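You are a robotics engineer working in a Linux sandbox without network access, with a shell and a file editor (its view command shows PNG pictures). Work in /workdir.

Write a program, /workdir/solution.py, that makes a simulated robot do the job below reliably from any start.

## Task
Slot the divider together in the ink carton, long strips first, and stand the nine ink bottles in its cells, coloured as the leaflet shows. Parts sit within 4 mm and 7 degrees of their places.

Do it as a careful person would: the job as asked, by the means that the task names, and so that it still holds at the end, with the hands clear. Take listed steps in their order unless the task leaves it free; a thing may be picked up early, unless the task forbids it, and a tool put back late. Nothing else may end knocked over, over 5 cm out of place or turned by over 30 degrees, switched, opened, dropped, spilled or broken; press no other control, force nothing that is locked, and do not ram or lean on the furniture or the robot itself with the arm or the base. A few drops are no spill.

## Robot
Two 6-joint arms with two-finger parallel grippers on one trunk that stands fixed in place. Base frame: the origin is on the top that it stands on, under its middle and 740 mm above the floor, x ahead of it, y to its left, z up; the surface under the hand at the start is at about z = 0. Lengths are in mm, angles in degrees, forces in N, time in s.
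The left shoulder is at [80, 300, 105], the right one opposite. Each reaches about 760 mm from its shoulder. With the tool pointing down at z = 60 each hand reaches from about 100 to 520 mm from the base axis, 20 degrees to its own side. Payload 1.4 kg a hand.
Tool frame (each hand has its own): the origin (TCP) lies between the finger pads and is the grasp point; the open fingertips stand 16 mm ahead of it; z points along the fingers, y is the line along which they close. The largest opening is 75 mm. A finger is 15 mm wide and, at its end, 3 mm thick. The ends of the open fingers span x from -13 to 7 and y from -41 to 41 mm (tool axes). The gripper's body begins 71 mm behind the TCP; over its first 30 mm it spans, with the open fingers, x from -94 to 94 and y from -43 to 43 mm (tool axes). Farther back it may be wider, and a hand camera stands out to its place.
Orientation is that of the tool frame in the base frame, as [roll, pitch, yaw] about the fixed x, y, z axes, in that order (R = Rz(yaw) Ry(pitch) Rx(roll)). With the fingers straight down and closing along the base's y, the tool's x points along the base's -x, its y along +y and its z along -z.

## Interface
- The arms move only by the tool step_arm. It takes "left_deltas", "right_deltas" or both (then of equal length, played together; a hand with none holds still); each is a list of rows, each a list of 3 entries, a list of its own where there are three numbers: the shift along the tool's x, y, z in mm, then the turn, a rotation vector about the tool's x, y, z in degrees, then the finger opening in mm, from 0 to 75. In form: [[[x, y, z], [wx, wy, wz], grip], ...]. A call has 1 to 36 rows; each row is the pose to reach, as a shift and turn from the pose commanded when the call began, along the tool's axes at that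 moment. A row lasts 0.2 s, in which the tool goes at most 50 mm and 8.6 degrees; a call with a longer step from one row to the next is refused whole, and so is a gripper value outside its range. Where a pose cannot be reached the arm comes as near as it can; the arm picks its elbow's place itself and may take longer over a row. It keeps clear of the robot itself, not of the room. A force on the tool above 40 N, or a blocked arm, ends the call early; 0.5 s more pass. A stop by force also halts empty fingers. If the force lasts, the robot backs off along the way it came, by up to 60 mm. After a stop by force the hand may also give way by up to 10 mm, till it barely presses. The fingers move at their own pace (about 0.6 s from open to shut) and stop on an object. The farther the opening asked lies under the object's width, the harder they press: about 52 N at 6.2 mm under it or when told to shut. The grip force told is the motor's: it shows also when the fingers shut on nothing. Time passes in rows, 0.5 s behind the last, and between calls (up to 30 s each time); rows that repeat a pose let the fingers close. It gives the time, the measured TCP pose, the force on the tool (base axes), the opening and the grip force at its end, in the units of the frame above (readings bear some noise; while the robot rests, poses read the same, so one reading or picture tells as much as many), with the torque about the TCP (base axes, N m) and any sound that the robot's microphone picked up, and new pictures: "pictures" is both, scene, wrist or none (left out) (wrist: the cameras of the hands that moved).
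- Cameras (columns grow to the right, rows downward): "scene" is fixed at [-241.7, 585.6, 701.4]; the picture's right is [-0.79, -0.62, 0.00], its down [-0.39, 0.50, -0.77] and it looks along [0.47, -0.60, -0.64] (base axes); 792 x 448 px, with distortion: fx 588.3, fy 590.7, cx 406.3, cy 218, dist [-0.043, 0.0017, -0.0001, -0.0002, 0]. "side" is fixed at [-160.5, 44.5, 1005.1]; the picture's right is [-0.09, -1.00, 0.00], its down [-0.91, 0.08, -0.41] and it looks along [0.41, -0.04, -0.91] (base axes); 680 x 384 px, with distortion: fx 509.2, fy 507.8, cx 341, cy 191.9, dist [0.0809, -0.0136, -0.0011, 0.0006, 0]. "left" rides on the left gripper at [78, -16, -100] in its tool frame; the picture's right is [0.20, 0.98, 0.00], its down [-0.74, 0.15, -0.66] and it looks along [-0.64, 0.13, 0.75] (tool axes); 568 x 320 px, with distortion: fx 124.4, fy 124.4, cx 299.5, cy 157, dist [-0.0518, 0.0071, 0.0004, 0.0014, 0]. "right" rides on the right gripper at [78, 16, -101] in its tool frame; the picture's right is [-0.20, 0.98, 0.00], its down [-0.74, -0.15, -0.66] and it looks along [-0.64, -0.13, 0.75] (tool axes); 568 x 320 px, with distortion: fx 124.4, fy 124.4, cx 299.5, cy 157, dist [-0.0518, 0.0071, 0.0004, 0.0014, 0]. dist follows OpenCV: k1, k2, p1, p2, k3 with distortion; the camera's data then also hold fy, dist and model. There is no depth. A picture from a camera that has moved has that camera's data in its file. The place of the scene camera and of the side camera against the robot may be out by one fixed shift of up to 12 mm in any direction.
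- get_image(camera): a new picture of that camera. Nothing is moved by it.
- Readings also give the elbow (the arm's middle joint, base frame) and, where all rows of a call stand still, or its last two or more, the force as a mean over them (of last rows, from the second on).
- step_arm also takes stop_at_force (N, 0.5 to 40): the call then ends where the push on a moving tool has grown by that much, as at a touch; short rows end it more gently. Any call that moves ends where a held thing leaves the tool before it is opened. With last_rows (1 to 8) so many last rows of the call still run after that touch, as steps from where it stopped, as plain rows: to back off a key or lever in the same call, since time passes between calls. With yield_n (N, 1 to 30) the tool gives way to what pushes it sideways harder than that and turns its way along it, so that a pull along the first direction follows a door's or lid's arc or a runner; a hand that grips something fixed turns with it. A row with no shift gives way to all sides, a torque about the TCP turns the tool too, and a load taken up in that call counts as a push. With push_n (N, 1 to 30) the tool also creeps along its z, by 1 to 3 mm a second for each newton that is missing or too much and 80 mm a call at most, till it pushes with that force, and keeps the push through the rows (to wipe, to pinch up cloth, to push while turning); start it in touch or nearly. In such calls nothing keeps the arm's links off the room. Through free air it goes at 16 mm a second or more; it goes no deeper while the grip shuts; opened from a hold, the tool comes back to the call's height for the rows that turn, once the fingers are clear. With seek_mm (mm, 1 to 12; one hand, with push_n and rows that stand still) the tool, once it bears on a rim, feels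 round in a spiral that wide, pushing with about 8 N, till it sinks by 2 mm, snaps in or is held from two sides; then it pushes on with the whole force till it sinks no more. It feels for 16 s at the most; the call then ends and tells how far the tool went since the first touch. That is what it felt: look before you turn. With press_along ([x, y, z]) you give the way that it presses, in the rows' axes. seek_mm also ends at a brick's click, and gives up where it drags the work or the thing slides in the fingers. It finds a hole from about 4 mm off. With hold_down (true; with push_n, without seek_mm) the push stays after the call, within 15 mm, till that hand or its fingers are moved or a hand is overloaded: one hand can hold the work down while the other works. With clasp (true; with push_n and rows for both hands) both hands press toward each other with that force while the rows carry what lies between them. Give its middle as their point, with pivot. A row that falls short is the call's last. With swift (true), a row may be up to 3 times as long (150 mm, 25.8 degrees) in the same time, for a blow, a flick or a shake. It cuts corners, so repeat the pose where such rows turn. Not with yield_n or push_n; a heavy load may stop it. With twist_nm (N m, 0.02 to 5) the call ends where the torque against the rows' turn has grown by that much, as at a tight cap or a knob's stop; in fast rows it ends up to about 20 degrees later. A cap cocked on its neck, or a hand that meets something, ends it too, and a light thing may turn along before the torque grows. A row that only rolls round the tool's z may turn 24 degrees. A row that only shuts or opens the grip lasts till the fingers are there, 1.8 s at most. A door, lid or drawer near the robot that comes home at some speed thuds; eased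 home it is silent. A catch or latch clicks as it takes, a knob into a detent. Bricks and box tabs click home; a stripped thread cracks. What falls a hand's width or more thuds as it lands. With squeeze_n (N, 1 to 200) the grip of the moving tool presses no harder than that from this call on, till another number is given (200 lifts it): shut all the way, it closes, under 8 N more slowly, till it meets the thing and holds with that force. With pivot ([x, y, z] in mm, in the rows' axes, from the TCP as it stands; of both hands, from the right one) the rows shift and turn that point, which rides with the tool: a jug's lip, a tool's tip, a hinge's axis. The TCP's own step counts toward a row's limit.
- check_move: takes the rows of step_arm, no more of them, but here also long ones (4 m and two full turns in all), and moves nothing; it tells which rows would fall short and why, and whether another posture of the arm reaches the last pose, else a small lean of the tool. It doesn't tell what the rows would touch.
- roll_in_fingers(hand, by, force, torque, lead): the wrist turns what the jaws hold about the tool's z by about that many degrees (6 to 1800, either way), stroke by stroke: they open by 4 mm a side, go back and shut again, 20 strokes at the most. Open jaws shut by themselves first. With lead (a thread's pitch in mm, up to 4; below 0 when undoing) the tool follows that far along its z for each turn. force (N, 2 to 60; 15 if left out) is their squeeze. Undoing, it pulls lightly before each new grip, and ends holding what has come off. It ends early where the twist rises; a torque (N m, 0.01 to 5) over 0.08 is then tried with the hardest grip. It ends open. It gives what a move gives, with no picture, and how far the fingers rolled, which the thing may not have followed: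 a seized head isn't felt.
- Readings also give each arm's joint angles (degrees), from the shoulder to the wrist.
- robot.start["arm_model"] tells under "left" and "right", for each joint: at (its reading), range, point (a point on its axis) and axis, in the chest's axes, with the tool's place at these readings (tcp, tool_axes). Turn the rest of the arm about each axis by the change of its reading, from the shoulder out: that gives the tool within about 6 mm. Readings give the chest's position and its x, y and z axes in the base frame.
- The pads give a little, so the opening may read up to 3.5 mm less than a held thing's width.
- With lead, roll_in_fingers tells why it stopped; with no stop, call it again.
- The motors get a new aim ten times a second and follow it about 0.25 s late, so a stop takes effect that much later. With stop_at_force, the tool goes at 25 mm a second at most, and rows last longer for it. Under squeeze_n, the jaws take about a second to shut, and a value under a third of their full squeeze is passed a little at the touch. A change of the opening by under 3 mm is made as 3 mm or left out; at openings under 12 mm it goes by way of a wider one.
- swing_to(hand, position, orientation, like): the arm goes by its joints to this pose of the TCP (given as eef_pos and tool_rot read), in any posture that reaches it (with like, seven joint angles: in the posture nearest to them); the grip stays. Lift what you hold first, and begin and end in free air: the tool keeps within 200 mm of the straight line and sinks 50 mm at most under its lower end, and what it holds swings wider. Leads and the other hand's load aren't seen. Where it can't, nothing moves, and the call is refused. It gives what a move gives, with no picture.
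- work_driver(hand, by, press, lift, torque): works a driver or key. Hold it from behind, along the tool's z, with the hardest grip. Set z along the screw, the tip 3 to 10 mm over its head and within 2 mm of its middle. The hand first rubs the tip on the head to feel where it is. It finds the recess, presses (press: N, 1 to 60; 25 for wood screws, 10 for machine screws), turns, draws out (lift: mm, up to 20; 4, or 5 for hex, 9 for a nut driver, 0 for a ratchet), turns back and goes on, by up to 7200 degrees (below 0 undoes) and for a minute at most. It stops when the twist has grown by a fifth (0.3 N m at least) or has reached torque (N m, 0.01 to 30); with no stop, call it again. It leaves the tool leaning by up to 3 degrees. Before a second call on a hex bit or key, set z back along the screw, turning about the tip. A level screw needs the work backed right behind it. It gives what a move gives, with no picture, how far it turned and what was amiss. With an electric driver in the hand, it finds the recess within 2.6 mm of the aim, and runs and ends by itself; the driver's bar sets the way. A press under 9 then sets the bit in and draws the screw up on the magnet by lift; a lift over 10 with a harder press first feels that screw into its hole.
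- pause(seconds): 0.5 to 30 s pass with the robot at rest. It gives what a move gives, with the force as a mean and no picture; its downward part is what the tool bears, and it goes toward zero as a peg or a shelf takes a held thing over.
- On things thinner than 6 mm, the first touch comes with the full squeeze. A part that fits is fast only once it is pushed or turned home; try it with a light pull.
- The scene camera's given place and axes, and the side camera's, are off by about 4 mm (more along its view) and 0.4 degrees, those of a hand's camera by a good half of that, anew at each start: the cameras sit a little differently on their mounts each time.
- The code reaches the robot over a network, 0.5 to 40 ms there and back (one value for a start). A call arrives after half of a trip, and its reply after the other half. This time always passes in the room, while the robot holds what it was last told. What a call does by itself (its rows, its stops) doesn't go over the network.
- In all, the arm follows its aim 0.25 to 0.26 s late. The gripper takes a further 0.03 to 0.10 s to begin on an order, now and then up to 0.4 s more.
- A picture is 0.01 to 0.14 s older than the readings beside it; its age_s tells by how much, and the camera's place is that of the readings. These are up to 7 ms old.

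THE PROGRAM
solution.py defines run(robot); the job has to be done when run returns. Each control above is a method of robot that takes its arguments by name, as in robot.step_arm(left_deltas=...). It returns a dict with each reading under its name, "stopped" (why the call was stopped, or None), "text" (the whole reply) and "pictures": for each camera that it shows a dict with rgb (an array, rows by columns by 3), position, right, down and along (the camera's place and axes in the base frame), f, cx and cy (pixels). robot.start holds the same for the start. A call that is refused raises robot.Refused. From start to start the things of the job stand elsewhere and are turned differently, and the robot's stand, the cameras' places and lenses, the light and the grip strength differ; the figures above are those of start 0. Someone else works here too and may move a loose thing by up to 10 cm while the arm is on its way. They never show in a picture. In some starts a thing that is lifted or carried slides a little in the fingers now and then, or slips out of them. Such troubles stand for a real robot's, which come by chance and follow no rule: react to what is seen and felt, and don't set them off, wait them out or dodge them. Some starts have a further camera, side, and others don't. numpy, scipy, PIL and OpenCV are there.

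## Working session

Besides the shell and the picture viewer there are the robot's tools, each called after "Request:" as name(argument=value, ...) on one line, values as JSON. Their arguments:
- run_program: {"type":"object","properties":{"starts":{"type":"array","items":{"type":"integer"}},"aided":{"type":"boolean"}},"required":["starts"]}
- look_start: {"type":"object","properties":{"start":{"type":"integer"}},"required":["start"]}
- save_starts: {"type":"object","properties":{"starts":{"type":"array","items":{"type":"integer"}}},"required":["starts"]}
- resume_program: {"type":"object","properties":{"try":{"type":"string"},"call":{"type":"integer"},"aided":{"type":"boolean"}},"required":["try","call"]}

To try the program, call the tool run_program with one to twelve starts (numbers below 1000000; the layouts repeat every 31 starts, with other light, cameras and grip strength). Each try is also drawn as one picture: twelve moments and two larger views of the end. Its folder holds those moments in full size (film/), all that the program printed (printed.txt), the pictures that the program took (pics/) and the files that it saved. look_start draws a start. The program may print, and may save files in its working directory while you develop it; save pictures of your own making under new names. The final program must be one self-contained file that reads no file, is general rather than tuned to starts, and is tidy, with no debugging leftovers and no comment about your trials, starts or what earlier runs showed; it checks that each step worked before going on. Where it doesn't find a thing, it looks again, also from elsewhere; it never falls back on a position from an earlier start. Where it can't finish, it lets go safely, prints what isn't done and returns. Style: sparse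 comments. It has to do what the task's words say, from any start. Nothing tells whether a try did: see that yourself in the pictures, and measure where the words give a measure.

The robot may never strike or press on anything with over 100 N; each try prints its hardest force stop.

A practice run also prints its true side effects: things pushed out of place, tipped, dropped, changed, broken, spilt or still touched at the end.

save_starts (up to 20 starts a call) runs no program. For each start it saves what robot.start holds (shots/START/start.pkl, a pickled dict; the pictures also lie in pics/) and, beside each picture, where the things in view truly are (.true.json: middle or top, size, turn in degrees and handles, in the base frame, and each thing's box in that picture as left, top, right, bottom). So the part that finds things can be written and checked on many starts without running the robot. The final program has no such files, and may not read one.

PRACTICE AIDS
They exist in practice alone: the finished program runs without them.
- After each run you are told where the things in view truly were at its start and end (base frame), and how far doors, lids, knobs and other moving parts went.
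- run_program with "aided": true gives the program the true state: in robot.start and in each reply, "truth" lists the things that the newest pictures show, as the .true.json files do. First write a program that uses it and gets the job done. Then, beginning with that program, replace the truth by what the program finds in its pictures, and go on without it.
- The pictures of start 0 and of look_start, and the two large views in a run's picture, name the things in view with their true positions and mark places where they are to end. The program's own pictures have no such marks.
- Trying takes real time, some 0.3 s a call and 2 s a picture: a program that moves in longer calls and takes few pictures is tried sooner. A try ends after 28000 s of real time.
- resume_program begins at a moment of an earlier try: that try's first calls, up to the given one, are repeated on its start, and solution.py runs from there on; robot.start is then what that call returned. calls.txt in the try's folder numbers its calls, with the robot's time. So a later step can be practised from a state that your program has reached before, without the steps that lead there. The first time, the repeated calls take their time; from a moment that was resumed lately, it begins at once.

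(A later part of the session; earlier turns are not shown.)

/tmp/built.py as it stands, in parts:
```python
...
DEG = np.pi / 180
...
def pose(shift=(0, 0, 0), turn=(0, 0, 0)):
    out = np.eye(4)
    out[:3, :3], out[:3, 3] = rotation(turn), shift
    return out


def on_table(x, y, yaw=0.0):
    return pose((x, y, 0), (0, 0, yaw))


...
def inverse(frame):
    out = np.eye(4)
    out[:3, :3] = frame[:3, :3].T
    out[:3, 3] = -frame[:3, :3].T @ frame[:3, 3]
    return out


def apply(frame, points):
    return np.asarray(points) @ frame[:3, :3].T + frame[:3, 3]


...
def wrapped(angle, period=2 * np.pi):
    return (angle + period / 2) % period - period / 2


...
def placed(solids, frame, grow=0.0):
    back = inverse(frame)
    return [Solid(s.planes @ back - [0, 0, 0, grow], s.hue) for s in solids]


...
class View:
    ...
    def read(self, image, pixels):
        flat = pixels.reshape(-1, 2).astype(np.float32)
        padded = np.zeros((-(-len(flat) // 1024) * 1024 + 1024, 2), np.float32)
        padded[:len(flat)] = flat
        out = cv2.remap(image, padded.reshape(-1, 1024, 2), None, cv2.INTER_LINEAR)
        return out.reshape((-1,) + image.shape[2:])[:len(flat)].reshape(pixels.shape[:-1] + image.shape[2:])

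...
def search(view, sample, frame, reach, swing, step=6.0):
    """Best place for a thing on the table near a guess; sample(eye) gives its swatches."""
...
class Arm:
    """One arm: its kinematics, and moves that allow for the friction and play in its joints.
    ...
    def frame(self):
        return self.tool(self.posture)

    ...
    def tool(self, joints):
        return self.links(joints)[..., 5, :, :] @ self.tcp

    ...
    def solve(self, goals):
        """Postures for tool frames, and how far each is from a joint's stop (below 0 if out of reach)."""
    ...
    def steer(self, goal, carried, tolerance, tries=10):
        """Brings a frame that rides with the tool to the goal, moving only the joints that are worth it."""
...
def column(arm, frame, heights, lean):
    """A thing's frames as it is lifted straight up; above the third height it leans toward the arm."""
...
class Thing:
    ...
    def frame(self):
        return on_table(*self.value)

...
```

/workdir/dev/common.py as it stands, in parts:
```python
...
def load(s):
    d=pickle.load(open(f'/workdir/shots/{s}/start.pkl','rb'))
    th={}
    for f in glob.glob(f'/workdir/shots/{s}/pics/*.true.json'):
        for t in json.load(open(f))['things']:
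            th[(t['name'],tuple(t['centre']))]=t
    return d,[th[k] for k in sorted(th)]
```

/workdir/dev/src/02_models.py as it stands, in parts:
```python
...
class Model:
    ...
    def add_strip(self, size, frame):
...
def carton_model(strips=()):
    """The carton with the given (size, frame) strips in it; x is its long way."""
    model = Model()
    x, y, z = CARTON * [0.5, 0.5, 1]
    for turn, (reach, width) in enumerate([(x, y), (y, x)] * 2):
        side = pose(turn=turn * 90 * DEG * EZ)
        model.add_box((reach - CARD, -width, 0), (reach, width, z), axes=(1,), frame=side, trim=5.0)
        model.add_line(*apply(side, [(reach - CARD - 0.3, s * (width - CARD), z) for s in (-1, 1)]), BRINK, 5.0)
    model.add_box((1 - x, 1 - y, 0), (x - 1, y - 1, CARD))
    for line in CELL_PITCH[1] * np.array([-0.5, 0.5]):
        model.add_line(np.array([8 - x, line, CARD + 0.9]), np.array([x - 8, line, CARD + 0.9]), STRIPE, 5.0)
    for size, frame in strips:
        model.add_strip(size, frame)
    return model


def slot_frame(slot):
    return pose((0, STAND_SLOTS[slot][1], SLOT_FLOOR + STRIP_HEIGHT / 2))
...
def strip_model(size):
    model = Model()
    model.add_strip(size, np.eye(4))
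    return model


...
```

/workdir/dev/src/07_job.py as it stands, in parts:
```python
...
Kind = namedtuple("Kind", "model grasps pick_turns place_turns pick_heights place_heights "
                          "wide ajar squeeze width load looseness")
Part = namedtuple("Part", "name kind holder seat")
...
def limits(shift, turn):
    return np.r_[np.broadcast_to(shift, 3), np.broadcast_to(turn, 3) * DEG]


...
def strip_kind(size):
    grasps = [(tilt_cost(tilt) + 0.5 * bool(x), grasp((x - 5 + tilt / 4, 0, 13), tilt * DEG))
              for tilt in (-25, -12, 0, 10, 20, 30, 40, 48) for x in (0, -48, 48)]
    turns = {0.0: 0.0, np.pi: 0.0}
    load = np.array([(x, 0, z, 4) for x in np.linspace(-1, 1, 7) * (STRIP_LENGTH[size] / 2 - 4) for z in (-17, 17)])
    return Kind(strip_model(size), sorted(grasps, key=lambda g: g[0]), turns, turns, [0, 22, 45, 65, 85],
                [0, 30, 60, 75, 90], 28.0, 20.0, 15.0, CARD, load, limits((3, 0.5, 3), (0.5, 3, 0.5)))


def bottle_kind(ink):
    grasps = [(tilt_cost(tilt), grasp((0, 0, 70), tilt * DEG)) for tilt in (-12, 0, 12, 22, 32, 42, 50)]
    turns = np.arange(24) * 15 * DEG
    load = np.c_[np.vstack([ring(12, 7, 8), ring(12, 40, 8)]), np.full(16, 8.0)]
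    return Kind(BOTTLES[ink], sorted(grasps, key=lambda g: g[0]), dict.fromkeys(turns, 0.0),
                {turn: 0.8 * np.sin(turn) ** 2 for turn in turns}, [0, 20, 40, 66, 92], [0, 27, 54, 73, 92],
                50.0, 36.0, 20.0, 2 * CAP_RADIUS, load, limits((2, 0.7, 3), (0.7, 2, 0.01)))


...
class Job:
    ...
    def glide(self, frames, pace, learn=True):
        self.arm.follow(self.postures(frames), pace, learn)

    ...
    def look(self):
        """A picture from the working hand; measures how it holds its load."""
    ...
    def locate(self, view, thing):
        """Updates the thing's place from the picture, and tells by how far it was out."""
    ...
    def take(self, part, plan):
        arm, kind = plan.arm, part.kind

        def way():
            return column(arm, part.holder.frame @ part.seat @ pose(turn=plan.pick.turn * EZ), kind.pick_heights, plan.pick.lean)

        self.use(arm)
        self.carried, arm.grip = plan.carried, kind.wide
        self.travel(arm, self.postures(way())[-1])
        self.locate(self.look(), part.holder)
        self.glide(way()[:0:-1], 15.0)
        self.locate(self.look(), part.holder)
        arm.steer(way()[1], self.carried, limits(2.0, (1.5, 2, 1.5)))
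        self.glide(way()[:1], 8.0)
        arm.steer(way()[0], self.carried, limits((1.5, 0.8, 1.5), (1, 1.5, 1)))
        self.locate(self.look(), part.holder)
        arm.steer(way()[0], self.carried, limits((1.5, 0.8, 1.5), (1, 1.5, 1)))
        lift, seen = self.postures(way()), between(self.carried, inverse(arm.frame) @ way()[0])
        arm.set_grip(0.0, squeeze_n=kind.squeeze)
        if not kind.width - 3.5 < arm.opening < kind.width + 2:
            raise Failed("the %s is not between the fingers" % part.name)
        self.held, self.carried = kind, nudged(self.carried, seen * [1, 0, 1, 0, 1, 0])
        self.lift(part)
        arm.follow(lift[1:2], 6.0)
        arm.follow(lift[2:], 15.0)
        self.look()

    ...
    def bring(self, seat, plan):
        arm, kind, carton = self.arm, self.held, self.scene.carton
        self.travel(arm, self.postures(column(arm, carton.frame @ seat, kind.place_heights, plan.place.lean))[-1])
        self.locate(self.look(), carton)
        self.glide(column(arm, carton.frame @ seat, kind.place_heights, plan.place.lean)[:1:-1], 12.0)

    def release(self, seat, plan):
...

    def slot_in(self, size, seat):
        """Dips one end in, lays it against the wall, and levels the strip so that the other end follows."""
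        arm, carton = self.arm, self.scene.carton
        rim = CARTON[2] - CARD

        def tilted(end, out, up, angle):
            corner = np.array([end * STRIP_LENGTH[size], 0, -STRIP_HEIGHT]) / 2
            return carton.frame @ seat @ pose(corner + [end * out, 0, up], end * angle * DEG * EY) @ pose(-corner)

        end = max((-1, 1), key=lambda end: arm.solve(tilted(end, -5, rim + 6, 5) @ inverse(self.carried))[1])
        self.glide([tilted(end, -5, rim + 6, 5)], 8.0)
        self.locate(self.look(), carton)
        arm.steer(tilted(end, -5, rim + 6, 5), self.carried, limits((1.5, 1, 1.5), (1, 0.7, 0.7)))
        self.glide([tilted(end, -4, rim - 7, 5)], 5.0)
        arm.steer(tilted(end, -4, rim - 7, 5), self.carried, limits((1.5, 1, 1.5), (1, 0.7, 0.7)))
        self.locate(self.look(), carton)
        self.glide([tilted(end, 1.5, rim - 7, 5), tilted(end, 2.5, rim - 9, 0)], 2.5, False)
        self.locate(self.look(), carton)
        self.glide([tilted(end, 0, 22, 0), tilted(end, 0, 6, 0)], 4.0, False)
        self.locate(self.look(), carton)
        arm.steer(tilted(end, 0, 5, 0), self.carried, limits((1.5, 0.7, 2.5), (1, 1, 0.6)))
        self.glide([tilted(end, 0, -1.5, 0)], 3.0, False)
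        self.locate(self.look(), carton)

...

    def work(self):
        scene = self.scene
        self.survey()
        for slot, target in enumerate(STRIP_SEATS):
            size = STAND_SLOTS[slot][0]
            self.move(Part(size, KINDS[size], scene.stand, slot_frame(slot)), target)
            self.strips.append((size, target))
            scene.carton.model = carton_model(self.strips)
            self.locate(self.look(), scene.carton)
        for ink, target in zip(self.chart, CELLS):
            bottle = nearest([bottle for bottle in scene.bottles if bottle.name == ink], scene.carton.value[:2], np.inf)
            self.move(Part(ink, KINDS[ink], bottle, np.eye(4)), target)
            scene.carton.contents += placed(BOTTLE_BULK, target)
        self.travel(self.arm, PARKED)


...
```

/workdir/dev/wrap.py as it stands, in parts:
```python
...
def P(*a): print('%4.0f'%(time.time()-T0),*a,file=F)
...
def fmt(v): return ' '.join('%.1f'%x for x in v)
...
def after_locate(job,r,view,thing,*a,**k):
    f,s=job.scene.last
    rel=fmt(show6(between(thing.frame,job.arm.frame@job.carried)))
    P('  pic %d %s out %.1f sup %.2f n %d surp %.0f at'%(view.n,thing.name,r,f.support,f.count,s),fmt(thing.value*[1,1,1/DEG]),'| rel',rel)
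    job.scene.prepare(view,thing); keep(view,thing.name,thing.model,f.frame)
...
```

View /tmp/m.png

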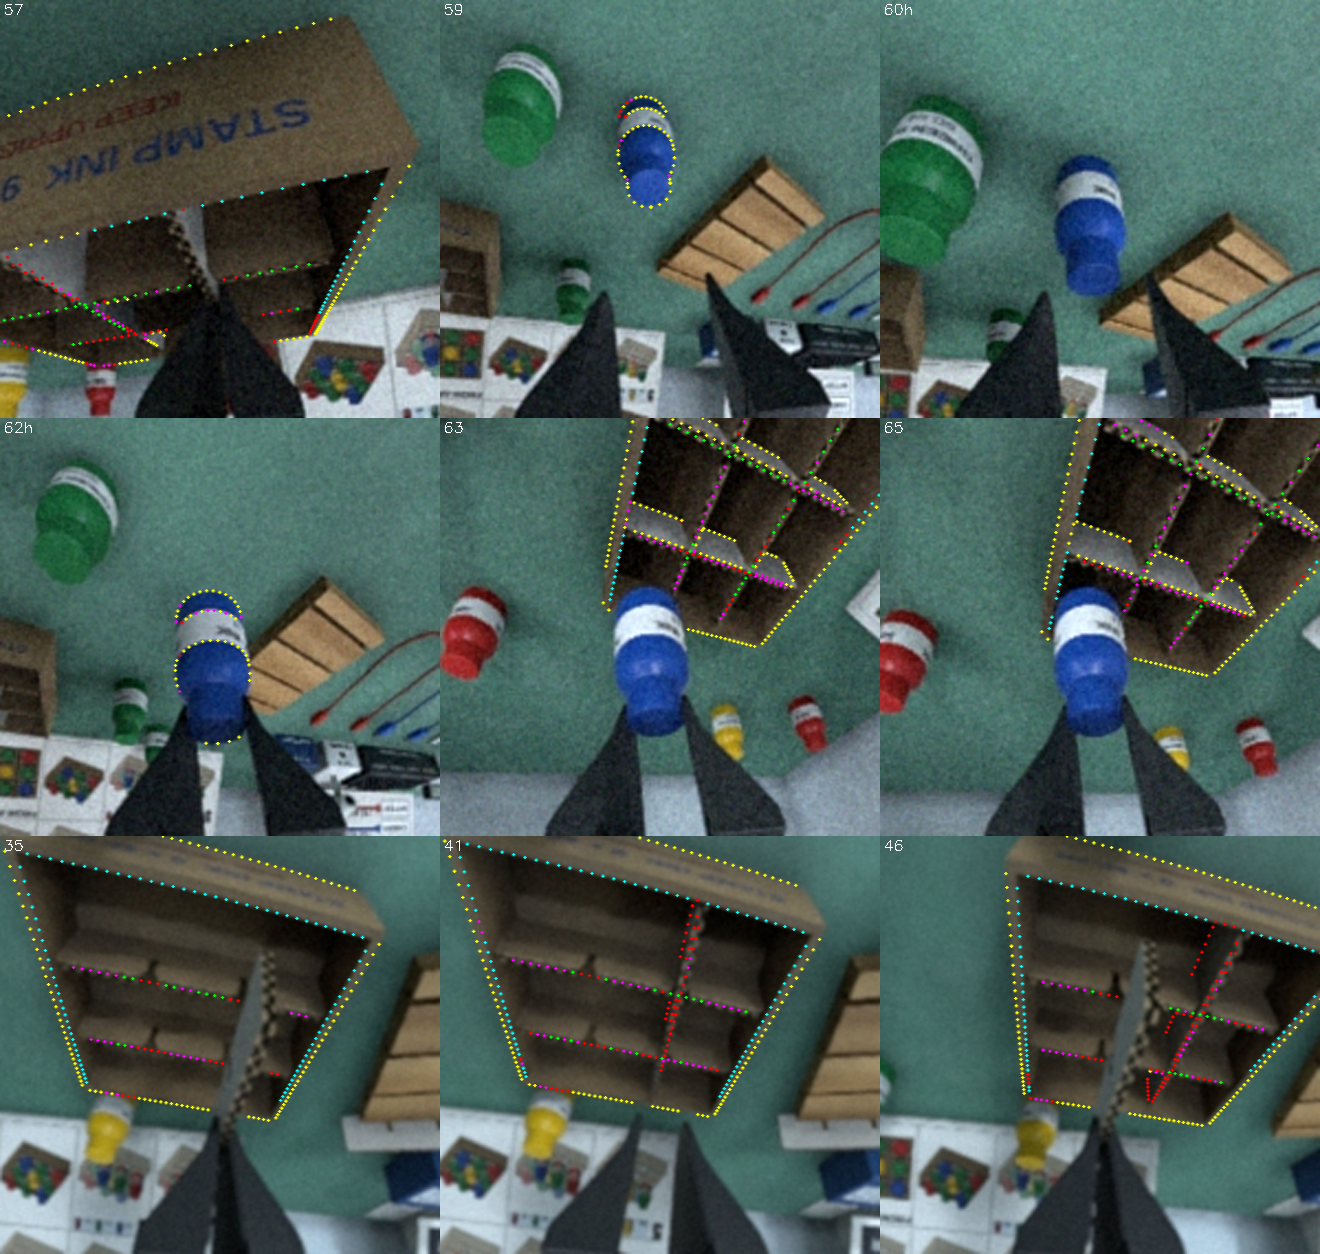

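```bash
cd /workdir/dev && python3 - <<'E'
p='src/02_models.py'; s=open(p).read()
s=s.replace("""    for size, frame in strips:
        model.add_strip(size, frame)
    return model


def slot_frame""","""    model.solids += [solid for size, frame in strips for solid in placed(strip_model(size).solids, frame)]
    return model


def slot_frame""")
open(p,'w').write(s)
p='src/07_job.py'; s=open(p).read()
a=s.index("    def slot_in("); b=s.index("    def work(")
s=s[:a]+'''    def ease_in(self, seat):
        """Dips one edge of the part in, lays it against the side there, and levels it so that the rest follows."""
        arm, kind, carton = self.arm, self.held, self.scene.carton

        def tilted(way, out, up, angle=0.0):
            edge = seat[:3, 3] * [1, 1, 0] + way * kind.span / 2 + CARD * EZ
            return carton.frame @ pose(edge + out * way + up * EZ, np.cross(EZ, way) * angle) @ pose(-edge) @ seat

        def side(way):
            return CARTON[2] - CARD if (seat[:3, 3] @ way + kind.span / 2) > 60 else STRIP_HEIGHT

        def merit(way):
            room = arm.solve(tilted(way, -3, side(way), kind.dip) @ inverse(self.carried))[1]
            return min(room, 2 * DEG) + 0.1 * min(room, 10 * DEG) + 1e-3 * (side(way) - way[1])

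        way = max([sign * (seat[:3, 0] if kind.width == CARD else EY) for sign in (-1, 1)], key=merit)
        over = tilted(way, -3, side(way) + 5, kind.dip)
        dipped = (side(way) + side(-way) - kind.span * np.sin(kind.dip)) / 2
        self.glide([over], 10.0)
        self.locate(self.look(), carton)
        arm.steer(tilted(way, -3, side(way) + 4, kind.dip), self.carried, limits((1.5, 1.2, 2), (1, 1, 1)))
        self.glide([tilted(way, -2.5, dipped, kind.dip)], 4.0)
        arm.steer(tilted(way, -2.5, dipped, kind.dip), self.carried, limits((2, 1.5, 1.3), (1.5, 1, 1.5)))
        self.glide([tilted(way, kind.play + 0.5, dipped, kind.dip), tilted(way, kind.play + 1.5, dipped - 3),
                    tilted(way, kind.play + 1, dipped - 9)], 3.0, False)
        self.locate(self.look(), carton)
        self.glide([tilted(way, 0, 22), tilted(way, 0, 6)], 5.0, False)
        if kind.width == CARD:
            self.locate(self.look(), carton)
            arm.steer(tilted(way, 0, 5), self.carried, limits((2, 0.8, 2.5), (1, 1, 0.7)))
        self.glide([tilted(way, 0, -1.5)], 3.0, False)

    def move(self, part, target):
        plan = self.plan(part, target)
        self.take(part, plan)
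        seat = target @ pose(turn=plan.place.turn * EZ)
        self.bring(seat, plan)
        self.ease_in(seat)
        self.release(seat, plan)

'''+s[b:]
s=s.replace('"wide ajar squeeze width load looseness")','"wide ajar squeeze width load looseness span play dip")')
s=s.replace("CARD, load, limits((3, 0.5, 3), (0.5, 3, 0.5)))","CARD, load, limits((3, 0.5, 3), (0.5, 3, 0.5)),\n                STRIP_LENGTH[size], 1.0, 5 * DEG)")
s=s.replace("50.0, 36.0, 20.0, 2 * CAP_RADIUS, load, limits((2, 0.7, 3), (0.7, 2, 0.01)))","50.0, 36.0, 45.0, 2 * CAP_RADIUS, load, limits((2, 0.7, 3), (0.7, 2, 0.01)),\n                2 * BOTTLE_RADIUS, 1.5, 10 * DEG)")
s=s.replace("kind.width - 3.5 < arm.opening","kind.width - 4.5 < arm.opening")
s=s.replace("""        self.glide(column(arm, carton.frame @ seat, kind.place_heights, plan.place.lean)[:1:-1], 12.0)
""","""        if plan.place.lean[0]:
            self.glide(column(arm, carton.frame @ seat, kind.place_heights, plan.place.lean)[:2:-1], 12.0)
""")
s=s.replace("""        arm.steer(way()[1], self.carried, limits(2.0, (1.5, 2, 1.5)))
        self.glide(way()[:1], 8.0)
        arm.steer(way()[0], self.carried, limits((1.5, 0.8, 1.5), (1, 1.5, 1)))
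        self.locate(self.look(), part.holder)
        arm.steer(way()[0], self.carried, limits((1.5, 0.8, 1.5), (1, 1.5, 1)))
""","""        arm.steer(way()[1], self.carried, limits(3.0, 2.0))
        self.glide(way()[:1], 8.0)
        self.locate(self.look(), part.holder)
        arm.steer(way()[0], self.carried, limits((1.5, 0.8, 1.2), (1, 1.5, 1)))
""")
s=s.replace("""            scene.carton.contents += placed(BOTTLE_BULK, target)
""","""            scene.carton.contents += placed(BOTTLE_BULK, target)
            self.locate(self.look(), scene.carton)
""")
open(p,'w').write(s)
p='wrap.py'; s=open(p).read()
s=s.replace("""    P('  pic %d %s out""","""    if TRUTH[0] and thing.name=='carton':
        c=[t for t in TRUTH[0] if t['name']=='ink carton']; o=[t for t in TRUTH[0] if 'divider' in t['name'] or 'bottle' in t['name']]
        if c and o:
            C=on_table(*c[0]['centre'][:2],thing.value[2]+wrapped(c[0]['yaw']*DEG-thing.value[2],np.pi))
            mid=apply(inverse(thing.frame)@job.arm.frame@job.carried,[0,0,39.5*(job.held is not None and job.held.width>CARD)])
            t=min(o,key=lambda t:np.linalg.norm(apply(inverse(C),t['centre'])-mid))
            if job.held: rel+=' | true-est '+fmt(apply(inverse(C),t['centre'])-mid)+' tilt %d'%t['tilt']
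            else: rel=' '.join('%s(%s)%d'%(t['name'][0],fmt(apply(inverse(C),t['centre'])),t['tilt']) for t in o if (abs(apply(inverse(C),t['centre']))<90).all() and ('divider' in t['name'] or t['tilt']>2 or t['centre'][2]>44))
    P('  pic %d %s out""")
open(p,'w').write(s)
E
python3 -c "import lib"
```

```text
(no output)
```

Request:
run_program(starts=[0,13,6,20], aided=true)

```text
start 0: the program ran to its end; ended at 352 s after 250 calls; force stops 0; side effects: ink green is still touched; picture: runs/016_start0/film.png
truly, at the start (base frame, mm): ink carton middle [249.0, 81.0, 25.0], turned -94.0 degrees; long divider strip middle [205.0, 268.0, 33.0], turned -73.0 degrees; short divider strip middle [289.0, 294.0, 33.0], turned -73.0 degrees; long divider strip middle [247.0, 281.0, 33.0], turned -73.0 degrees; short divider strip middle [331.0, 307.0, 33.0], turned -73.0 degrees; red ink bottle middle [155.0, -352.0, 40.0], turned 166.0 degrees; green ink bottle middle [111.0, 61.0, 40.0], turned -39.0 degrees; blue ink bottle middle [270.0, -154.0, 40.0], turned 172.0 degrees; green ink bottle middle [354.0, -168.0, 40.0], turned -59.0 degrees; yellow ink bottle middle [379.0, 2.0, 40.0], turned 78.0 degrees; green ink bottle middle [72.0, -153.0, 40.0], turned -4.0 degrees; blue ink bottle middle [328.0, -330.0, 40.0], turned 88.0 degrees; green ink bottle middle [303.0, -246.0, 40.0], turned -103.0 degrees; red ink bottle middle [187.0, -150.0, 40.0], turned -90.0 degrees; strip stand middle [268.0, 288.0, 11.0], turned -73.0 degrees; red plug middle [303.0, 402.0, 7.0], turned -90.0 degrees
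truly, at the end (base frame, mm): ink carton middle [243.0, 80.0, 25.0], turned -95.0 degrees; long divider strip middle [220.0, 83.0, 25.0], turned -96.0 degrees; short divider strip middle [246.0, 106.0, 25.0], turned -5.0 degrees; long divider strip middle [266.0, 78.0, 25.0], turned -98.0 degrees; short divider strip middle [240.0, 54.0, 25.0], turned -5.0 degrees; red ink bottle middle [155.0, -352.0, 40.0], turned 166.0 degrees; green ink bottle middle [292.0, 75.0, 43.0], turned -64.0 degrees; blue ink bottle middle [296.0, 132.0, 43.0], turned -148.0 degrees; green ink bottle middle [235.0, 133.0, 126.0], turned -20.0 degrees; yellow ink bottle middle [379.0, 2.0, 40.0], turned 78.0 degrees; green ink bottle middle [72.0, -153.0, 40.0], turned -4.0 degrees; blue ink bottle middle [328.0, -330.0, 40.0], turned 88.0 degrees; green ink bottle middle [303.0, -246.0, 40.0], turned -103.0 degrees; red ink bottle middle [281.0, 19.0, 43.0], turned -67.0 degrees; red plug middle [303.0, 402.0, 7.0], turned -90.0 degrees; red lead middle [191.0, 445.0, 3.0]
f.look(), carton)
    ~~~~~~~~~~~^^^^^^^^^^^^^^^^^^^^^
  File "/workdir/dev/wrap.py", line 25, in g
    try: r=f(self,*a,**k)
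           ~^^^^^^^^^^^^^
  File "/tmp/built.py", line 1198, in locate
    raise Failed("the %s is not where it was" % thing.name)
lib.Failed: the carton is not where it was

real time 422 s, 73 pictures

start 13: the program ran to its end; ended at 521 s after 352 calls; force stops 0; side effects: ink green is still touched; picture: runs/016_start13/film.png
truly, at the start (base frame, mm): ink carton middle [408.0, -355.0, 25.0], turned 83.0 degrees; long divider strip middle [240.0, 3.0, 33.0], turned -106.0 degrees; short divider strip middle [325.0, -22.0, 33.0], turned -106.0 degrees; long divider strip middle [283.0, -10.0, 33.0], turned -106.0 degrees; short divider strip middle [367.0, -34.0, 33.0], turned -106.0 degrees; red ink bottle middle [622.0, -580.0, 40.0], turned 1.0 degrees; green ink bottle middle [209.0, -332.0, 40.0], turned -64.0 degrees; blue ink bottle middle [128.0, -428.0, 40.0], turned -137.0 degrees; green ink bottle middle [510.0, -137.0, 40.0], turned 142.0 degrees; yellow ink bottle middle [508.0, -616.0, 40.0], turned 92.0 degrees; green ink bottle middle [211.0, -230.0, 40.0], turned -179.0 degrees; blue ink bottle middle [219.0, -148.0, 40.0], turned -46.0 degrees; green ink bottle middle [409.0, -186.0, 40.0], turned 64.0 degrees; red ink bottle middle [209.0, -476.0, 40.0], turned 145.0 degrees; blue plug middle [404.0, 252.0, 7.0], turned -90.0 degrees; blue plug middle [404.0, 338.0, 7.0], turned -90.0 degrees
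truly, at the end (base frame, mm): ink carton middle [400.0, -354.0, 25.0], turned 83.0 degrees; long divider strip middle [423.0, -358.0, 25.0], turned 82.0 degrees; short divider strip middle [397.0, -380.0, 28.0], turned 172.0 degrees; long divider strip middle [354.0, -348.0, 6.0], turned 83.0 degrees; short divider strip middle [403.0, -328.0, 28.0], turned 173.0 degrees; red ink bottle middle [622.0, -580.0, 40.0], turned 1.0 degrees; green ink bottle middle [391.0, -407.0, 43.0], turned -43.0 degrees; blue ink bottle middle [128.0, -428.0, 40.0], turned -137.0 degrees; green ink bottle middle [510.0, -137.0, 40.0], turned 142.0 degrees; yellow ink bottle middle [395.0, -354.0, 43.0], turned 114.0 degrees; green ink bottle middle [408.0, -300.0, 97.0], turned -172.0 degrees; blue ink bottle middle [347.0, -400.0, 47.0], turned -144.0 degrees; green ink bottle middle [355.0, -347.0, 47.0], turned 41.0 degrees; red ink bottle middle [362.0, -298.0, 47.0], turned -118.0 degrees; blue lead middle [291.0, 295.0, 3.0]; ink carton leaflet middle [660.0, -213.0, 133.0], turned -91.0 degrees
f.look(), carton)
    ~~~~~~~~~~~^^^^^^^^^^^^^^^^^^^^^
  File "/workdir/dev/wrap.py", line 25, in g
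    try: r=f(self,*a,**k)
           ~^^^^^^^^^^^^^
  File "/tmp/built.py", line 1198, in locate
    raise Failed("the %s is not where it was" % thing.name)
lib.Failed: the carton is not where it was

real time 578 s, 96 pictures

start 6: the program ran to its end; ended at 474 s after 323 calls; force stops 0; side effects: ink green is still touched; picture: runs/016_start6/film.png
truly, at the start (base frame, mm): ink carton middle [320.0, 184.0, 25.0], turned -92.0 degrees; long divider strip middle [276.0, 376.0, 33.0], turned -99.0 degrees; short divider strip middle [363.0, 363.0, 33.0], turned -99.0 degrees; long divider strip middle [320.0, 369.0, 33.0], turned -99.0 degrees; short divider strip middle [406.0, 356.0, 33.0], turned -99.0 degrees; red ink bottle middle [182.0, 256.0, 40.0], turned 111.0 degrees; green ink bottle middle [188.0, 116.0, 40.0], turned 40.0 degrees; blue ink bottle middle [275.0, -45.0, 40.0], turned 140.0 degrees; green ink bottle middle [374.0, 20.0, 40.0], turned 95.0 degrees; yellow ink bottle middle [424.0, -46.0, 40.0], turned 3.0 degrees; green ink bottle middle [81.0, -90.0, 40.0], turned 24.0 degrees; blue ink bottle middle [116.0, 160.0, 40.0], turned 123.0 degrees; green ink bottle middle [378.0, -106.0, 40.0], turned -171.0 degrees; red ink bottle middle [306.0, -209.0, 40.0], turned -172.0 degrees; strip stand middle [341.0, 366.0, 11.0], turned -99.0 degrees; ink carton leaflet middle [546.0, 206.0, 133.0], turned -90.0 degrees
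truly, at the end (base frame, mm): ink carton middle [314.0, 180.0, 25.0], turned -96.0 degrees; long divider strip middle [337.0, 178.0, 25.0], turned 85.0 degrees; short divider strip middle [312.0, 154.0, 25.0], turned 175.0 degrees; long divider strip middle [291.0, 183.0, 25.0], turned 86.0 degrees; short divider strip middle [316.0, 207.0, 25.0], turned 173.0 degrees; red ink bottle middle [272.0, 237.0, 43.0], turned 1.0 degrees; green ink bottle middle [266.0, 191.0, 43.0], turned 26.0 degrees; blue ink bottle middle [275.0, -45.0, 40.0], turned 140.0 degrees; green ink bottle middle [311.0, 129.0, 43.0], turned 105.0 degrees; yellow ink bottle middle [313.0, 181.0, 43.0], turned 25.0 degrees; green ink bottle middle [81.0, -90.0, 40.0], turned 24.0 degrees; blue ink bottle middle [251.0, 131.0, 66.0], turned 101.0 degrees; green ink bottle middle [318.0, 234.0, 99.0], turned -132.0 degrees; red ink bottle middle [306.0, -209.0, 40.0], turned -172.0 degrees; strip stand middle [343.0, 366.0, 11.0], turned -99.0 degrees; ink carton leaflet middle [546.0, 206.0, 133.0], turned -90.0 degrees
f.look(), carton)
    ~~~~~~~~~~~^^^^^^^^^^^^^^^^^^^^^
  File "/workdir/dev/wrap.py", line 25, in g
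    try: r=f(self,*a,**k)
           ~^^^^^^^^^^^^^
  File "/tmp/built.py", line 1198, in locate
    raise Failed("the %s is not where it was" % thing.name)
lib.Failed: the carton is not where it was

real time 571 s, 90 pictures

start 20: the program ran to its end; ended at 320 s after 213 calls; force stops 0; side effects: none; picture: runs/016_start20/film.png
truly, at the start (base frame, mm): ink carton middle [199.0, 170.0, 25.0], turned 168.0 degrees; long divider strip middle [165.0, 409.0, 33.0], turned -126.0 degrees; short divider strip middle [237.0, 357.0, 33.0], turned -126.0 degrees; long divider strip middle [201.0, 383.0, 33.0], turned -126.0 degrees; short divider strip middle [272.0, 332.0, 33.0], turned -126.0 degrees; red ink bottle middle [210.0, -93.0, 40.0], turned -139.0 degrees; green ink bottle middle [57.0, -98.0, 40.0], turned -18.0 degrees; blue ink bottle middle [299.0, -138.0, 40.0], turned 112.0 degrees; green ink bottle middle [343.0, 79.0, 40.0], turned 4.0 degrees; yellow ink bottle middle [466.0, -179.0, 40.0], turned -141.0 degrees; green ink bottle middle [170.0, -22.0, 40.0], turned -102.0 degrees; blue ink bottle middle [399.0, 280.0, 40.0], turned 125.0 degrees; green ink bottle middle [397.0, -18.0, 40.0], turned -168.0 degrees; red ink bottle middle [253.0, -272.0, 40.0], turned -101.0 degrees; ink carton leaflet middle [559.0, 161.0, 133.0], turned -86.0 degrees; strip stand middle [219.0, 370.0, 11.0], turned -126.0 degrees
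truly, at the end (base frame, mm): ink carton middle [192.0, 172.0, 25.0], turned 168.0 degrees; long divider strip middle [187.0, 148.0, 25.0], turned 168.0 degrees; short divider strip middle [166.0, 177.0, 25.0], turned 78.0 degrees; long divider strip middle [197.0, 193.0, 25.0], turned 168.0 degrees; short divider strip middle [218.0, 165.0, 25.0], turned 78.0 degrees; red ink bottle middle [372.0, -25.0, 40.0], turned -153.0 degrees; green ink bottle middle [57.0, -98.0, 40.0], turned -18.0 degrees; blue ink bottle middle [299.0, -138.0, 40.0], turned 112.0 degrees; green ink bottle middle [200.0, 218.0, 44.0], turned 49.0 degrees; yellow ink bottle middle [466.0, -179.0, 40.0], turned -141.0 degrees; green ink bottle middle [170.0, -22.0, 40.0], turned -102.0 degrees; blue ink bottle middle [150.0, 227.0, 43.0], turned 126.0 degrees; green ink bottle middle [410.0, -13.0, 40.0], turned -175.0 degrees; red ink bottle middle [253.0, -272.0, 40.0], turned -101.0 degrees; ink carton leaflet middle [559.0, 161.0, 133.0], turned -86.0 degrees; strip stand middle [219.0, 370.0, 11.0], turned -126.0 degrees
^^^^^^^^^^^^^^^^^^^^^^^^^^^^^^^^^^^^^^^^^^^^^^^^
  File "/tmp/built.py", line 1305, in move
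    self.take(part, plan)
    ~~~~~~~~~^^^^^^^^^^^^
  File "/tmp/built.py", line 1241, in take
    raise Failed("the %s is not between the fingers" % part.name)
lib.Failed: the red is not between the fingers

real time 371 s, 63 pictures
```

```bash
cd /workdir/runs; cat > ../dev/brief.py <<'E'
import sys,re,glob
# one line per part: true-est at each look
for d in sorted(glob.glob('/workdir/runs/'+sys.argv[1]+'*')):
    print('==',d.split('/')[-1]); cur=''
    for l in open(d+'/trace.txt'):
        if 'PLAN' in l:
            if cur: print(cur)
            w=l.split(); cur='%s#%s %s t%s'%(w[2],w[4],w[5][0],w[9])
        elif 'true-est' in l:
            v=l.split('true-est')[1].split(); cur+=' |%s %s'%(l.split()[2],' '.join('%.0f'%float(x) for x in v[:3]).replace('-0','0'))
        elif 'FAILED' in l or 'NOTE' in l or 'sound' in l: cur+=' !!'+' '.join(l.split()[1:])[:90]
        elif 'carton out' in l and re.search(r'\)(\d\d|[3-9])',l): cur+=' ??'+' '.join(re.findall(r'\w\([^)]*\)(?:\d\d|[3-9])',l))
    print(cur)
E
python3 ../dev/brief.py 016
```

```text
== 016_start0
long#18 l t10 |13 2 -2 -1 |14 2 -1 -1 |15 0 -1 0 |16 0 -1 -1
long#46 l t10 |22 2 -1 0 |23 1 -1 -1 |24 0 0 0 |25 0 0 0
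short#75 l t20 |31 0 0 0 |32 0 0 0 |33 0 0 0 |34 0 -1 0
short#101 l t20 |40 1 -2 0 |41 1 -2 1 |42 0 -1 0 |43 1 0 1
blue#129 r t32 |49 0 -1 0 |50 -1 0 0 |51 -3 -1 -1
green#168 r t22 |57 1 -2 3 |58 1 -2 3 |59 1 0 2
red#203 r t22 |65 0 -2 1 |66 1 -2 2 |67 0 0 1
green#235 r t32 !!FAILED in locate Failed('the carton is not where it was')
== 016_start13
long#36 r t10 |19 1 0 0 |20 2 0 0 |21 1 0 0 |22 2 0 -1
long#77 r t10 |28 0 0 1 |29 0 0 1 |30 0 -1 1 |31 1 0 1
short#113 r t20 |37 -1 0 0 |38 0 0 0 |39 0 1 0 |40 0 0 0 ??l(0.5 46.5 6.0)90
short#145 r t20 |46 -1 0 1 |47 0 1 1 |48 0 1 1 |49 1 1 1 ??s(-27.3 0.2 28.0)3 l(-0.5 46.4 6.0)90
blue#176 r t22 |55 0 0 1 |56 -1 -1 0 |57 1 0 1 ??l(0.5 46.5 6.0)90
green#206 r t22 |63 0 -1 -1 |64 0 -1 0 |65 1 0 -1 ??l(0.5 46.5 6.0)90
red#235 r t22 |71 0 2 2 |72 -1 1 1 |73 0 0 1 ??l(0.3 46.4 6.0)90
green#265 r t22 |79 0 2 1 |80 1 2 1 |81 0 1 0 ??l(0.3 46.4 6.0)90
yellow#296 r t32 |87 1 -1 0 |88 0 1 2 |89 1 1 1 ??l(0.3 46.4 6.0)90
green#335 r t22 |95 0 1 2 !!FAILED in locate Failed('the carton is not where it was')
== 016_start20
long#18 l t10 |13 -1 -1 1 |14 0 -1 1 |15 0 0 1 |16 -1 0 1
long#46 l t10 |22 0 -1 0 |23 0 -1 0 |24 0 -1 1 |25 0 0 0
short#74 l t20 |31 -1 0 1 |32 0 1 1 |33 0 1 1 |34 0 1 1
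short#104 l t20 |40 0 2 0 |41 0 1 -1 |42 0 2 0 |43 0 1 0
blue#135 l t12 |49 1 0 0 |50 0 0 0 |51 0 1 0
green#169 l t22 |57 0 0 3 |58 0 0 2 |59 0 0 1
red#199 l t22
== 016_start6
long#18 l t0 |13 -1 0 1 |14 0 1 1 |15 0 1 1 |16 0 0 0
long#47 l t0 |22 0 1 0 |23 0 1 0 |24 1 0 -1 |25 1 0 -1
short#79 l t20 |31 -1 0 1 |32 -1 0 1 |33 0 0 0 |34 -1 0 0
short#107 l t20 |40 0 0 0 |41 -1 1 0 |42 -1 1 1 |43 0 0 0
blue#139 l t12 |49 0 1 1 |50 0 0 0 |51 0 -1 0 ??s(-26.0 -0.4 30.0)3 l(0.8 22.1 25.0)13 s(27.1 -0.6 30.0)3 b(-49.9 54.5 64.0)58
green#170 l t12 |57 2 2 4 |58 3 2 4 |59 3 1 4 ??l(0.8 23.1 25.0)15 s(26.0 0.4 31.0)3 g(-6.6 29.7 64.0)43 b(-53.0 56.3 64.0)47
red#199 l t0 |65 3 2 3 |66 2 0 4 |67 2 0 3 ??l(0.5 22.1 25.0)6 b(-54.1 57.4 65.0)51
green#231 l t22 |73 0 1 1 |74 0 1 1 |75 0 1 2 ??l(-0.3 22.1 25.0)6 b(-54.2 56.6 66.0)43
yellow#271 l t32 |81 1 1 2 |82 1 0 1 |83 1 1 1 ??l(0.6 23.2 25.0)3 b(-55.3 57.5 66.0)46
green#301 l t32 |89 1 3 2 !!FAILED in locate Failed('the carton is not where it was')
```

```bash
cd /workdir/runs; sed -n '/PLAN red/,/Traceback/p' 016_start20/trace.txt | cut -c1-150;  sed -n '/PLAN blue/,/PLAN green/p' 016_start6/trace.txt | tail -22 | cut -c1-170; cd ../dev; python3 see.py 016_start20 4 1.6 200,10,400,200 61 62 63 60; cp /tmp/m.png /tmp/m1.png; python3 see.py 016_start6 4 1.6 200,10,400,200 49 50h 51h 52;  cp /tmp/m.png /tmp/m2.png; python3 see.py 016_start13 4 1.6 200,10,400,200 32 37r 38r 39r; python3 -c "
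import cv2,numpy as np
cv2.imwrite('/tmp/m.png',np.vstack([cv2.imread('/tmp/m%s.png'%k) for k in ('1','2','')]))"
```

```text
 350 PLAN red call 199 left cost 0.5 tilt 22 x -2 pick 285 (0, 0) place 0 (0, 0)
 354       go#200 rows 20 err -4.1 -1.9 4.9 | 0.5 -0.7 0.1 -0.4 -0.5 -0.4 F -2.4 8.4 -6.2
 355   pic 61 red out 5.3 sup 0.97 n 59 surp 1 at 214.1 -94.1 0.2 | rel -3.8 -2.5 92.1 -0.4 -0.1 -76.0
 356       go#202 rows 8 err 1.3 1.5 -4.6 | -0.1 0.9 -0.5 0.6 0.5 0.4 F 3.2 -7.8 2.3
 357   pic 62 red out 85.5 sup 1.00 n 70 surp 5 at 294.4 -64.5 0.1 | rel -79.4 -25.8 15.0 0.9 1.0 -74.2
 360       go#204 rows 17 err 0.9 -2.4 -4.3 | 0.0 0.7 -0.0 -0.6 -0.2 0.1 F 1.9 -7.5 1.2
 361       go#205 rows 2 err 0.3 1.0 1.3 | 0.0 -0.4 0.3 -0.1 0.2 -0.2 F -6.4 7.9 -3.7
 361     steer 0.4 -0.9 1.1 1.2 0.1 -0.2 -0.1
 362       go#206 rows 5 err -2.7 -1.2 -3.7 | 0.3 0.3 0.4 -0.4 -0.1 0.5 F 1.1 0.2 3.3
 363   pic 63 red out 44.0 sup 0.98 n 60 surp 4 at 333.4 -44.1 -0.1 | rel -42.4 -21.1 -3.3 -0.2 0.5 -74.5
 366       go#208 rows 10 err -1.8 -1.0 0.6 | 0.2 0.3 -0.7 0.8 -0.2 -0.1 F -1.8 0.3 -0.7
 366       go#209 rows 1 err 0.0 -0.2 1.8 | -0.0 -0.2 -0.1 0.1 -0.1 0.1 F -6.4 7.2 -1.8
 367       go#210 rows 1 err 0.7 0.0 -0.1 | 0.0 0.1 -0.1 0.0 0.2 -0.0 F -5.4 4.4 -0.1
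 368       go#211 rows 1 err 0.3 0.2 -0.5 | 0.0 0.1 -0.0 0.0 0.1 0.1 F -4.8 6.8 -1.4
 368     steer 0.7 -0.1 0.5 -0.7 0.2 -0.3 0.6
 370     grip (0.0,) 0.0
 370 Traceback (most recent call last):
 289       go#154 rows 7 err -1.9 0.1 -0.8 | 0.0 0.1 0.1 0.4 -0.3 0.2 F 0.2 0.9 -5.5
 290   pic 48 held sup 0.90 n 46 0.3 0.0 -0.6 0.1 -1.1 0.0 w 27.0
 293       go#156 rows 11 err -1.4 1.3 -0.9 | -0.2 -0.6 0.8 -0.4 -0.3 0.0 F -4.1 3.3 -4.8
 294   pic 49 held sup 1.00 n 51 -0.3 0.0 -0.1 0.0 0.8 -0.0 w 27.0
 294   pic 49 carton out 2.9 sup 1.00 n 162 surp 3 at 320.9 185.7 88.7 | rel -52.2 46.1 94.4 0.5 0.2 -149.9 | true-est -0.4 1.1 1.1 tilt 1
 296       go#158 rows 6 err -0.6 2.0 -3.4 | -0.4 0.7 0.0 0.5 -0.5 -0.8 F 5.2 -2.5 2.0
 296   pic 50 held sup 0.98 n 50 -0.7 -0.3 1.2 -0.2 -0.2 0.0 w 27.0
 297   pic 50 carton out 0.7 sup 0.99 n 156 surp 1 at 321.4 186.0 88.4 | rel -50.1 47.6 55.6 -2.4 -11.7 -150.0 | true-est -0.5 -0.5 0.4 tilt 9
 298       go#160 rows 1 err 0.6 -0.0 0.2 | 0.0 -0.1 0.0 -0.2 0.2 0.3 F 3.8 -2.0 1.4
 298     steer 0.6 0.6 0.8 0.3 -0.3 -0.1 0.0
 299       go#161 rows 5 err 0.1 -1.0 0.5 | 0.2 0.0 -0.1 -0.1 0.2 0.4 F 4.4 -3.2 2.3
 299     steer 0.6 1.2 -0.2 0.5 0.1 -0.2 0.3
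 303       go#162 rows 11 err 5.1 1.2 8.7 | -0.5 -0.7 -1.2 0.4 0.6 -0.1 F 2.1 -2.0 11.9
 303   pic 51 held sup 0.98 n 50 0.2 0.0 0.1 0.1 -0.4 0.0 w 27.0
 304   pic 51 carton out 3.2 sup 0.99 n 152 surp 9 at 319.6 185.6 87.7 | rel -52.5 38.5 44.7 -1.6 -2.4 -148.7 | true-est -0.4 -0.7 -0.1 tilt 2
 308       go#164 rows 10 err 4.5 0.5 30.0 | 0.3 -2.9 -3.8 3.0 1.8 -0.4 F -1.5 2.4 22.5
 313       go#165 rows 15 err 10.0 2.2 34.1 | -0.6 -3.7 -3.6 1.9 2.1 0.4 F -5.0 1.0 23.3
 317     grip (36.0,) 36.0
 319       go#168 rows 6 err 0.6 -0.5 2.6 | -0.0 0.1 -0.7 0.5 -0.0 -0.0 F -4.3 2.7 -4.9
 320       go#169 rows 7 err 1.2 -0.9 0.2 | -0.0 -0.1 0.1 -0.5 -0.0 -0.0 F -3.1 3.3 -4.8
 321   pic 52 carton out 4.1 sup 0.88 n 130 surp 17 at 318.7 183.5 86.2 | rel l(0.2 -23.0 25.0)1 s(-26.0 -0.4 30.0)3 l(0.8 22.1 25.0)13 s(27.1 -0.6 30.0)3 b(-49.9 54.5 64
 323 PLAN green call 170 left cost 0.9 tilt 12 x -1 pick 300 (0, 0) place 210 (0, 0)
```

View /tmp/m.png

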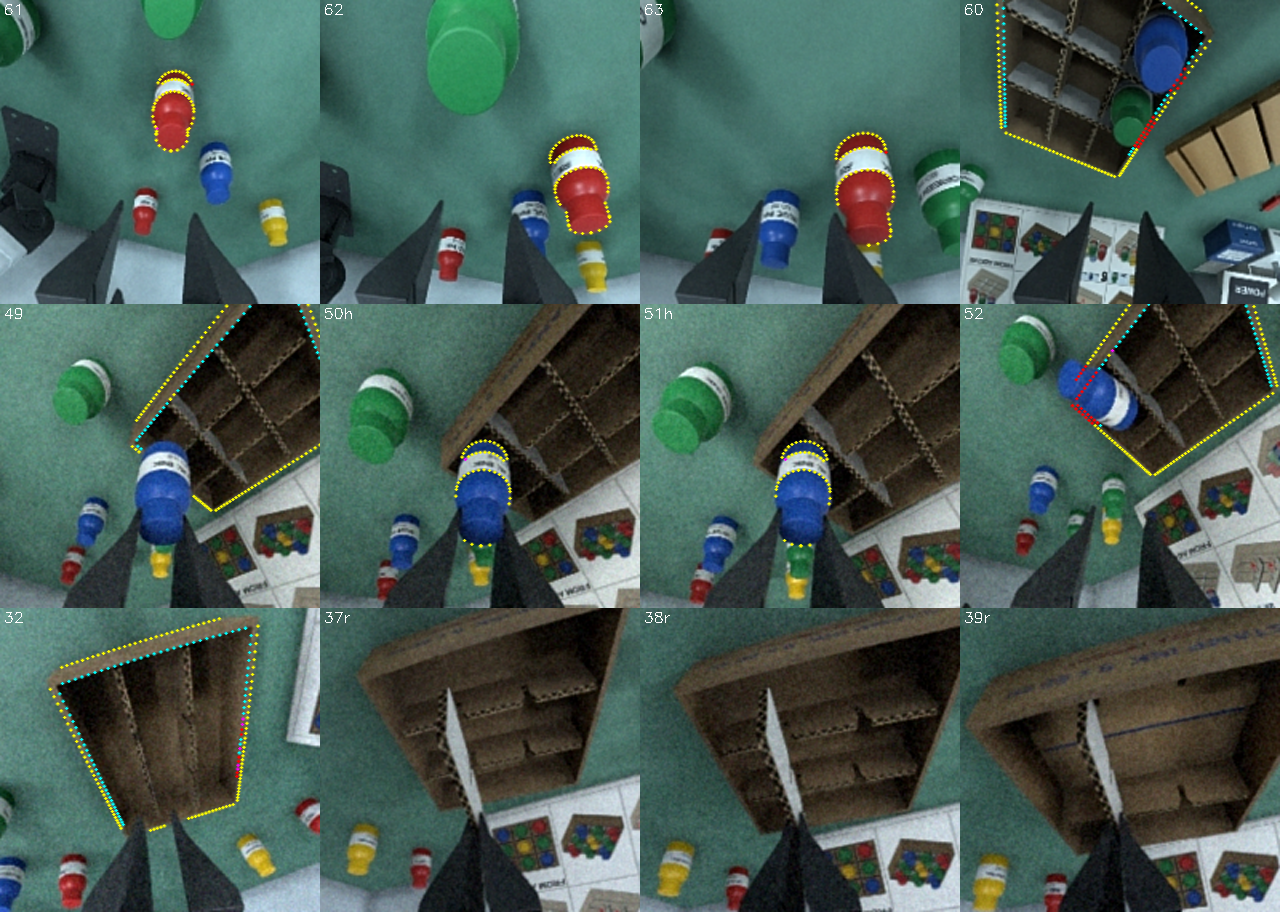

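```bash
cd /workdir/runs; sed -n '/pic 37 carton/,/pic 39 carton/p' 016_start13/trace.txt | cut -c1-170;  grep -h -A1 "rows" 016_*/trace.txt >/dev/null; cd ../dev; cat > lagfit.py <<'E'
from lib import *
import pickle,sys,glob
D=[]
for d in sorted(glob.glob('/workdir/runs/01[56]*')):
    M=pickle.load(open(d+'/moves.pkl','rb'))
    for h in ('left','right'):
        m=[x for x in M if x[0]==h and x[6]]
        if len(m)>25: D.append((d[-11:],h,m))
for j in range(6):
    print('J',j+1)
    for d,h,m in D[2:]:
        q=np.array([x[8] for x in m]); lag=np.array([(x[7]-x[8])[j] for x in m])/DEG; way=np.array([x[3][j]*x[4][j] for x in m]); ok=way!=0
        arm=Arm(type('r',(),dict(start=pickle.load(open('/workdir/shots/0/start.pkl','rb')))),h)
        r=np.linalg.norm((arm.tool(q)[:,:3,3]-arm.points[0])[:,:2],axis=1)
        f=lag*way; out=''
        for lo,hi in [(0,200),(200,260),(260,320),(320,380),(380,700)]:
            k=ok&(r>=lo)&(r<hi); out+=' %.2f±%.2f(%2d)'%(f[k].mean(),f[k].std(),k.sum()) if k.sum()>2 else ' '*14
        if j in (1,2): print(d,h[0],out)
        elif d.endswith('13'): print(d,h[0],out)
E
python3 lagfit.py
```

```text
 254   pic 37 carton out 2.7 sup 1.00 n 191 surp 6 at 423.2 -353.8 83.1 | rel -24.5 -0.0 114.6 0.4 0.1 -91.0 | true-est -0.9 0.5 0.4 tilt 1
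 256       go#131 rows 6 err 2.2 -1.2 3.4 | 0.0 -0.4 -0.2 -0.4 0.1 -0.5 F 0.4 1.6 2.4
 256   pic 38 held sup 0.63 n 31 0.0 0.2 1.3 0.6 0.0 -0.2 w 3.4
 256   pic 38 carton out 0.3 sup 1.00 n 204 surp 1 at 423.1 -353.7 83.0 | rel -27.7 -1.7 85.2 3.0 3.5 -89.5 | true-est -0.3 -0.2 -0.2 tilt 4
 257       go#133 rows 1 err -0.9 0.1 1.0 | 0.0 -0.2 0.0 0.2 0.0 -0.1 F -2.2 0.7 0.7
 257     steer 0.6 -1.0 -0.4 1.1 0.0 0.3 -0.1
 259       go#134 rows 5 err 1.9 -0.9 3.0 | -0.1 -0.0 -0.6 0.1 0.0 0.1 F 0.0 -0.2 2.5
 259       go#135 rows 1 err 1.0 -0.3 0.5 | 0.0 0.0 -0.1 -0.1 -0.0 -0.1 F 1.5 -0.6 2.6
 259     steer 0.6 1.2 -0.1 0.7 0.1 -0.3 0.2
 262       go#136 rows 9 err -1.7 1.2 -2.3 | 0.2 -0.1 0.6 -0.3 -0.0 -0.3 F 0.4 0.4 2.9
 263   pic 39 held sup 0.71 n 35 0.0 0.2 1.5 0.5 0.1 -0.2 w 3.4
 263   pic 39 carton out 0.6 sup 1.00 n 182 surp 2 at 423.1 -353.6 82.8 | rel -25.7 -0.5 54.2 0.2 0.1 -89.4 | true-est 0.4 1.0 -0.2 tilt 1
J 1
016_start13 r                0.38±0.10( 5) 0.38±0.16( 4) 0.37±0.18(12) 0.28±0.03( 3)
J 2
/016_start0 l  0.42±0.09( 4)               0.99±0.28(20)                            
/016_start0 r  0.51±0.08( 3)               0.76±0.26( 5) 1.10±0.13( 4) 1.18±0.37(17)
016_start13 r  0.44±0.27( 5) 0.63±0.26( 5) 0.86±0.20(11) 0.94±0.32(40) 0.99±0.28( 9)
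016_start20 l  0.45±0.21(25) 0.54±0.22(11)               1.12±0.31( 7) 1.37±0.20( 4)
/016_start6 l  0.19±0.22( 6) 0.62±0.19(20) 0.87±0.31(35)               1.49±0.28(14)
J 3
/016_start0 l  0.68±0.15( 7) 0.91±0.24( 3) 0.92±0.19(22)                            
/016_start0 r                0.72±0.16( 3) 0.83±0.31( 5) 0.70±0.30( 4) 1.06±0.52(33)
016_start13 r  0.89±0.15( 6) 0.78±0.15( 6) 0.95±0.27(17) 0.88±0.34(53) 0.72±0.42(20)
016_start20 l  0.85±0.17(30) 0.83±0.17(12)               0.97±0.29( 9) 1.21±0.20( 5)
/016_start6 l  0.57±0.35( 8) 0.74±0.38(20) 0.94±0.39(37) 0.65±0.28( 4) 0.84±0.44(10)
J 4
016_start13 r  0.99±0.24( 9) 0.99±0.26( 8) 1.19±0.46(21) 0.83±0.27(59) 0.92±0.40(14)
J 5
016_start13 r                              0.94±0.15( 7) 0.88±0.16(27) 0.79±0.19( 5)
J 6
016_start13 r  0.92±0.58( 3) 0.74±0.18( 5) 0.84±0.20( 3) 0.83±0.14(28) 0.82±0.15(11)
```

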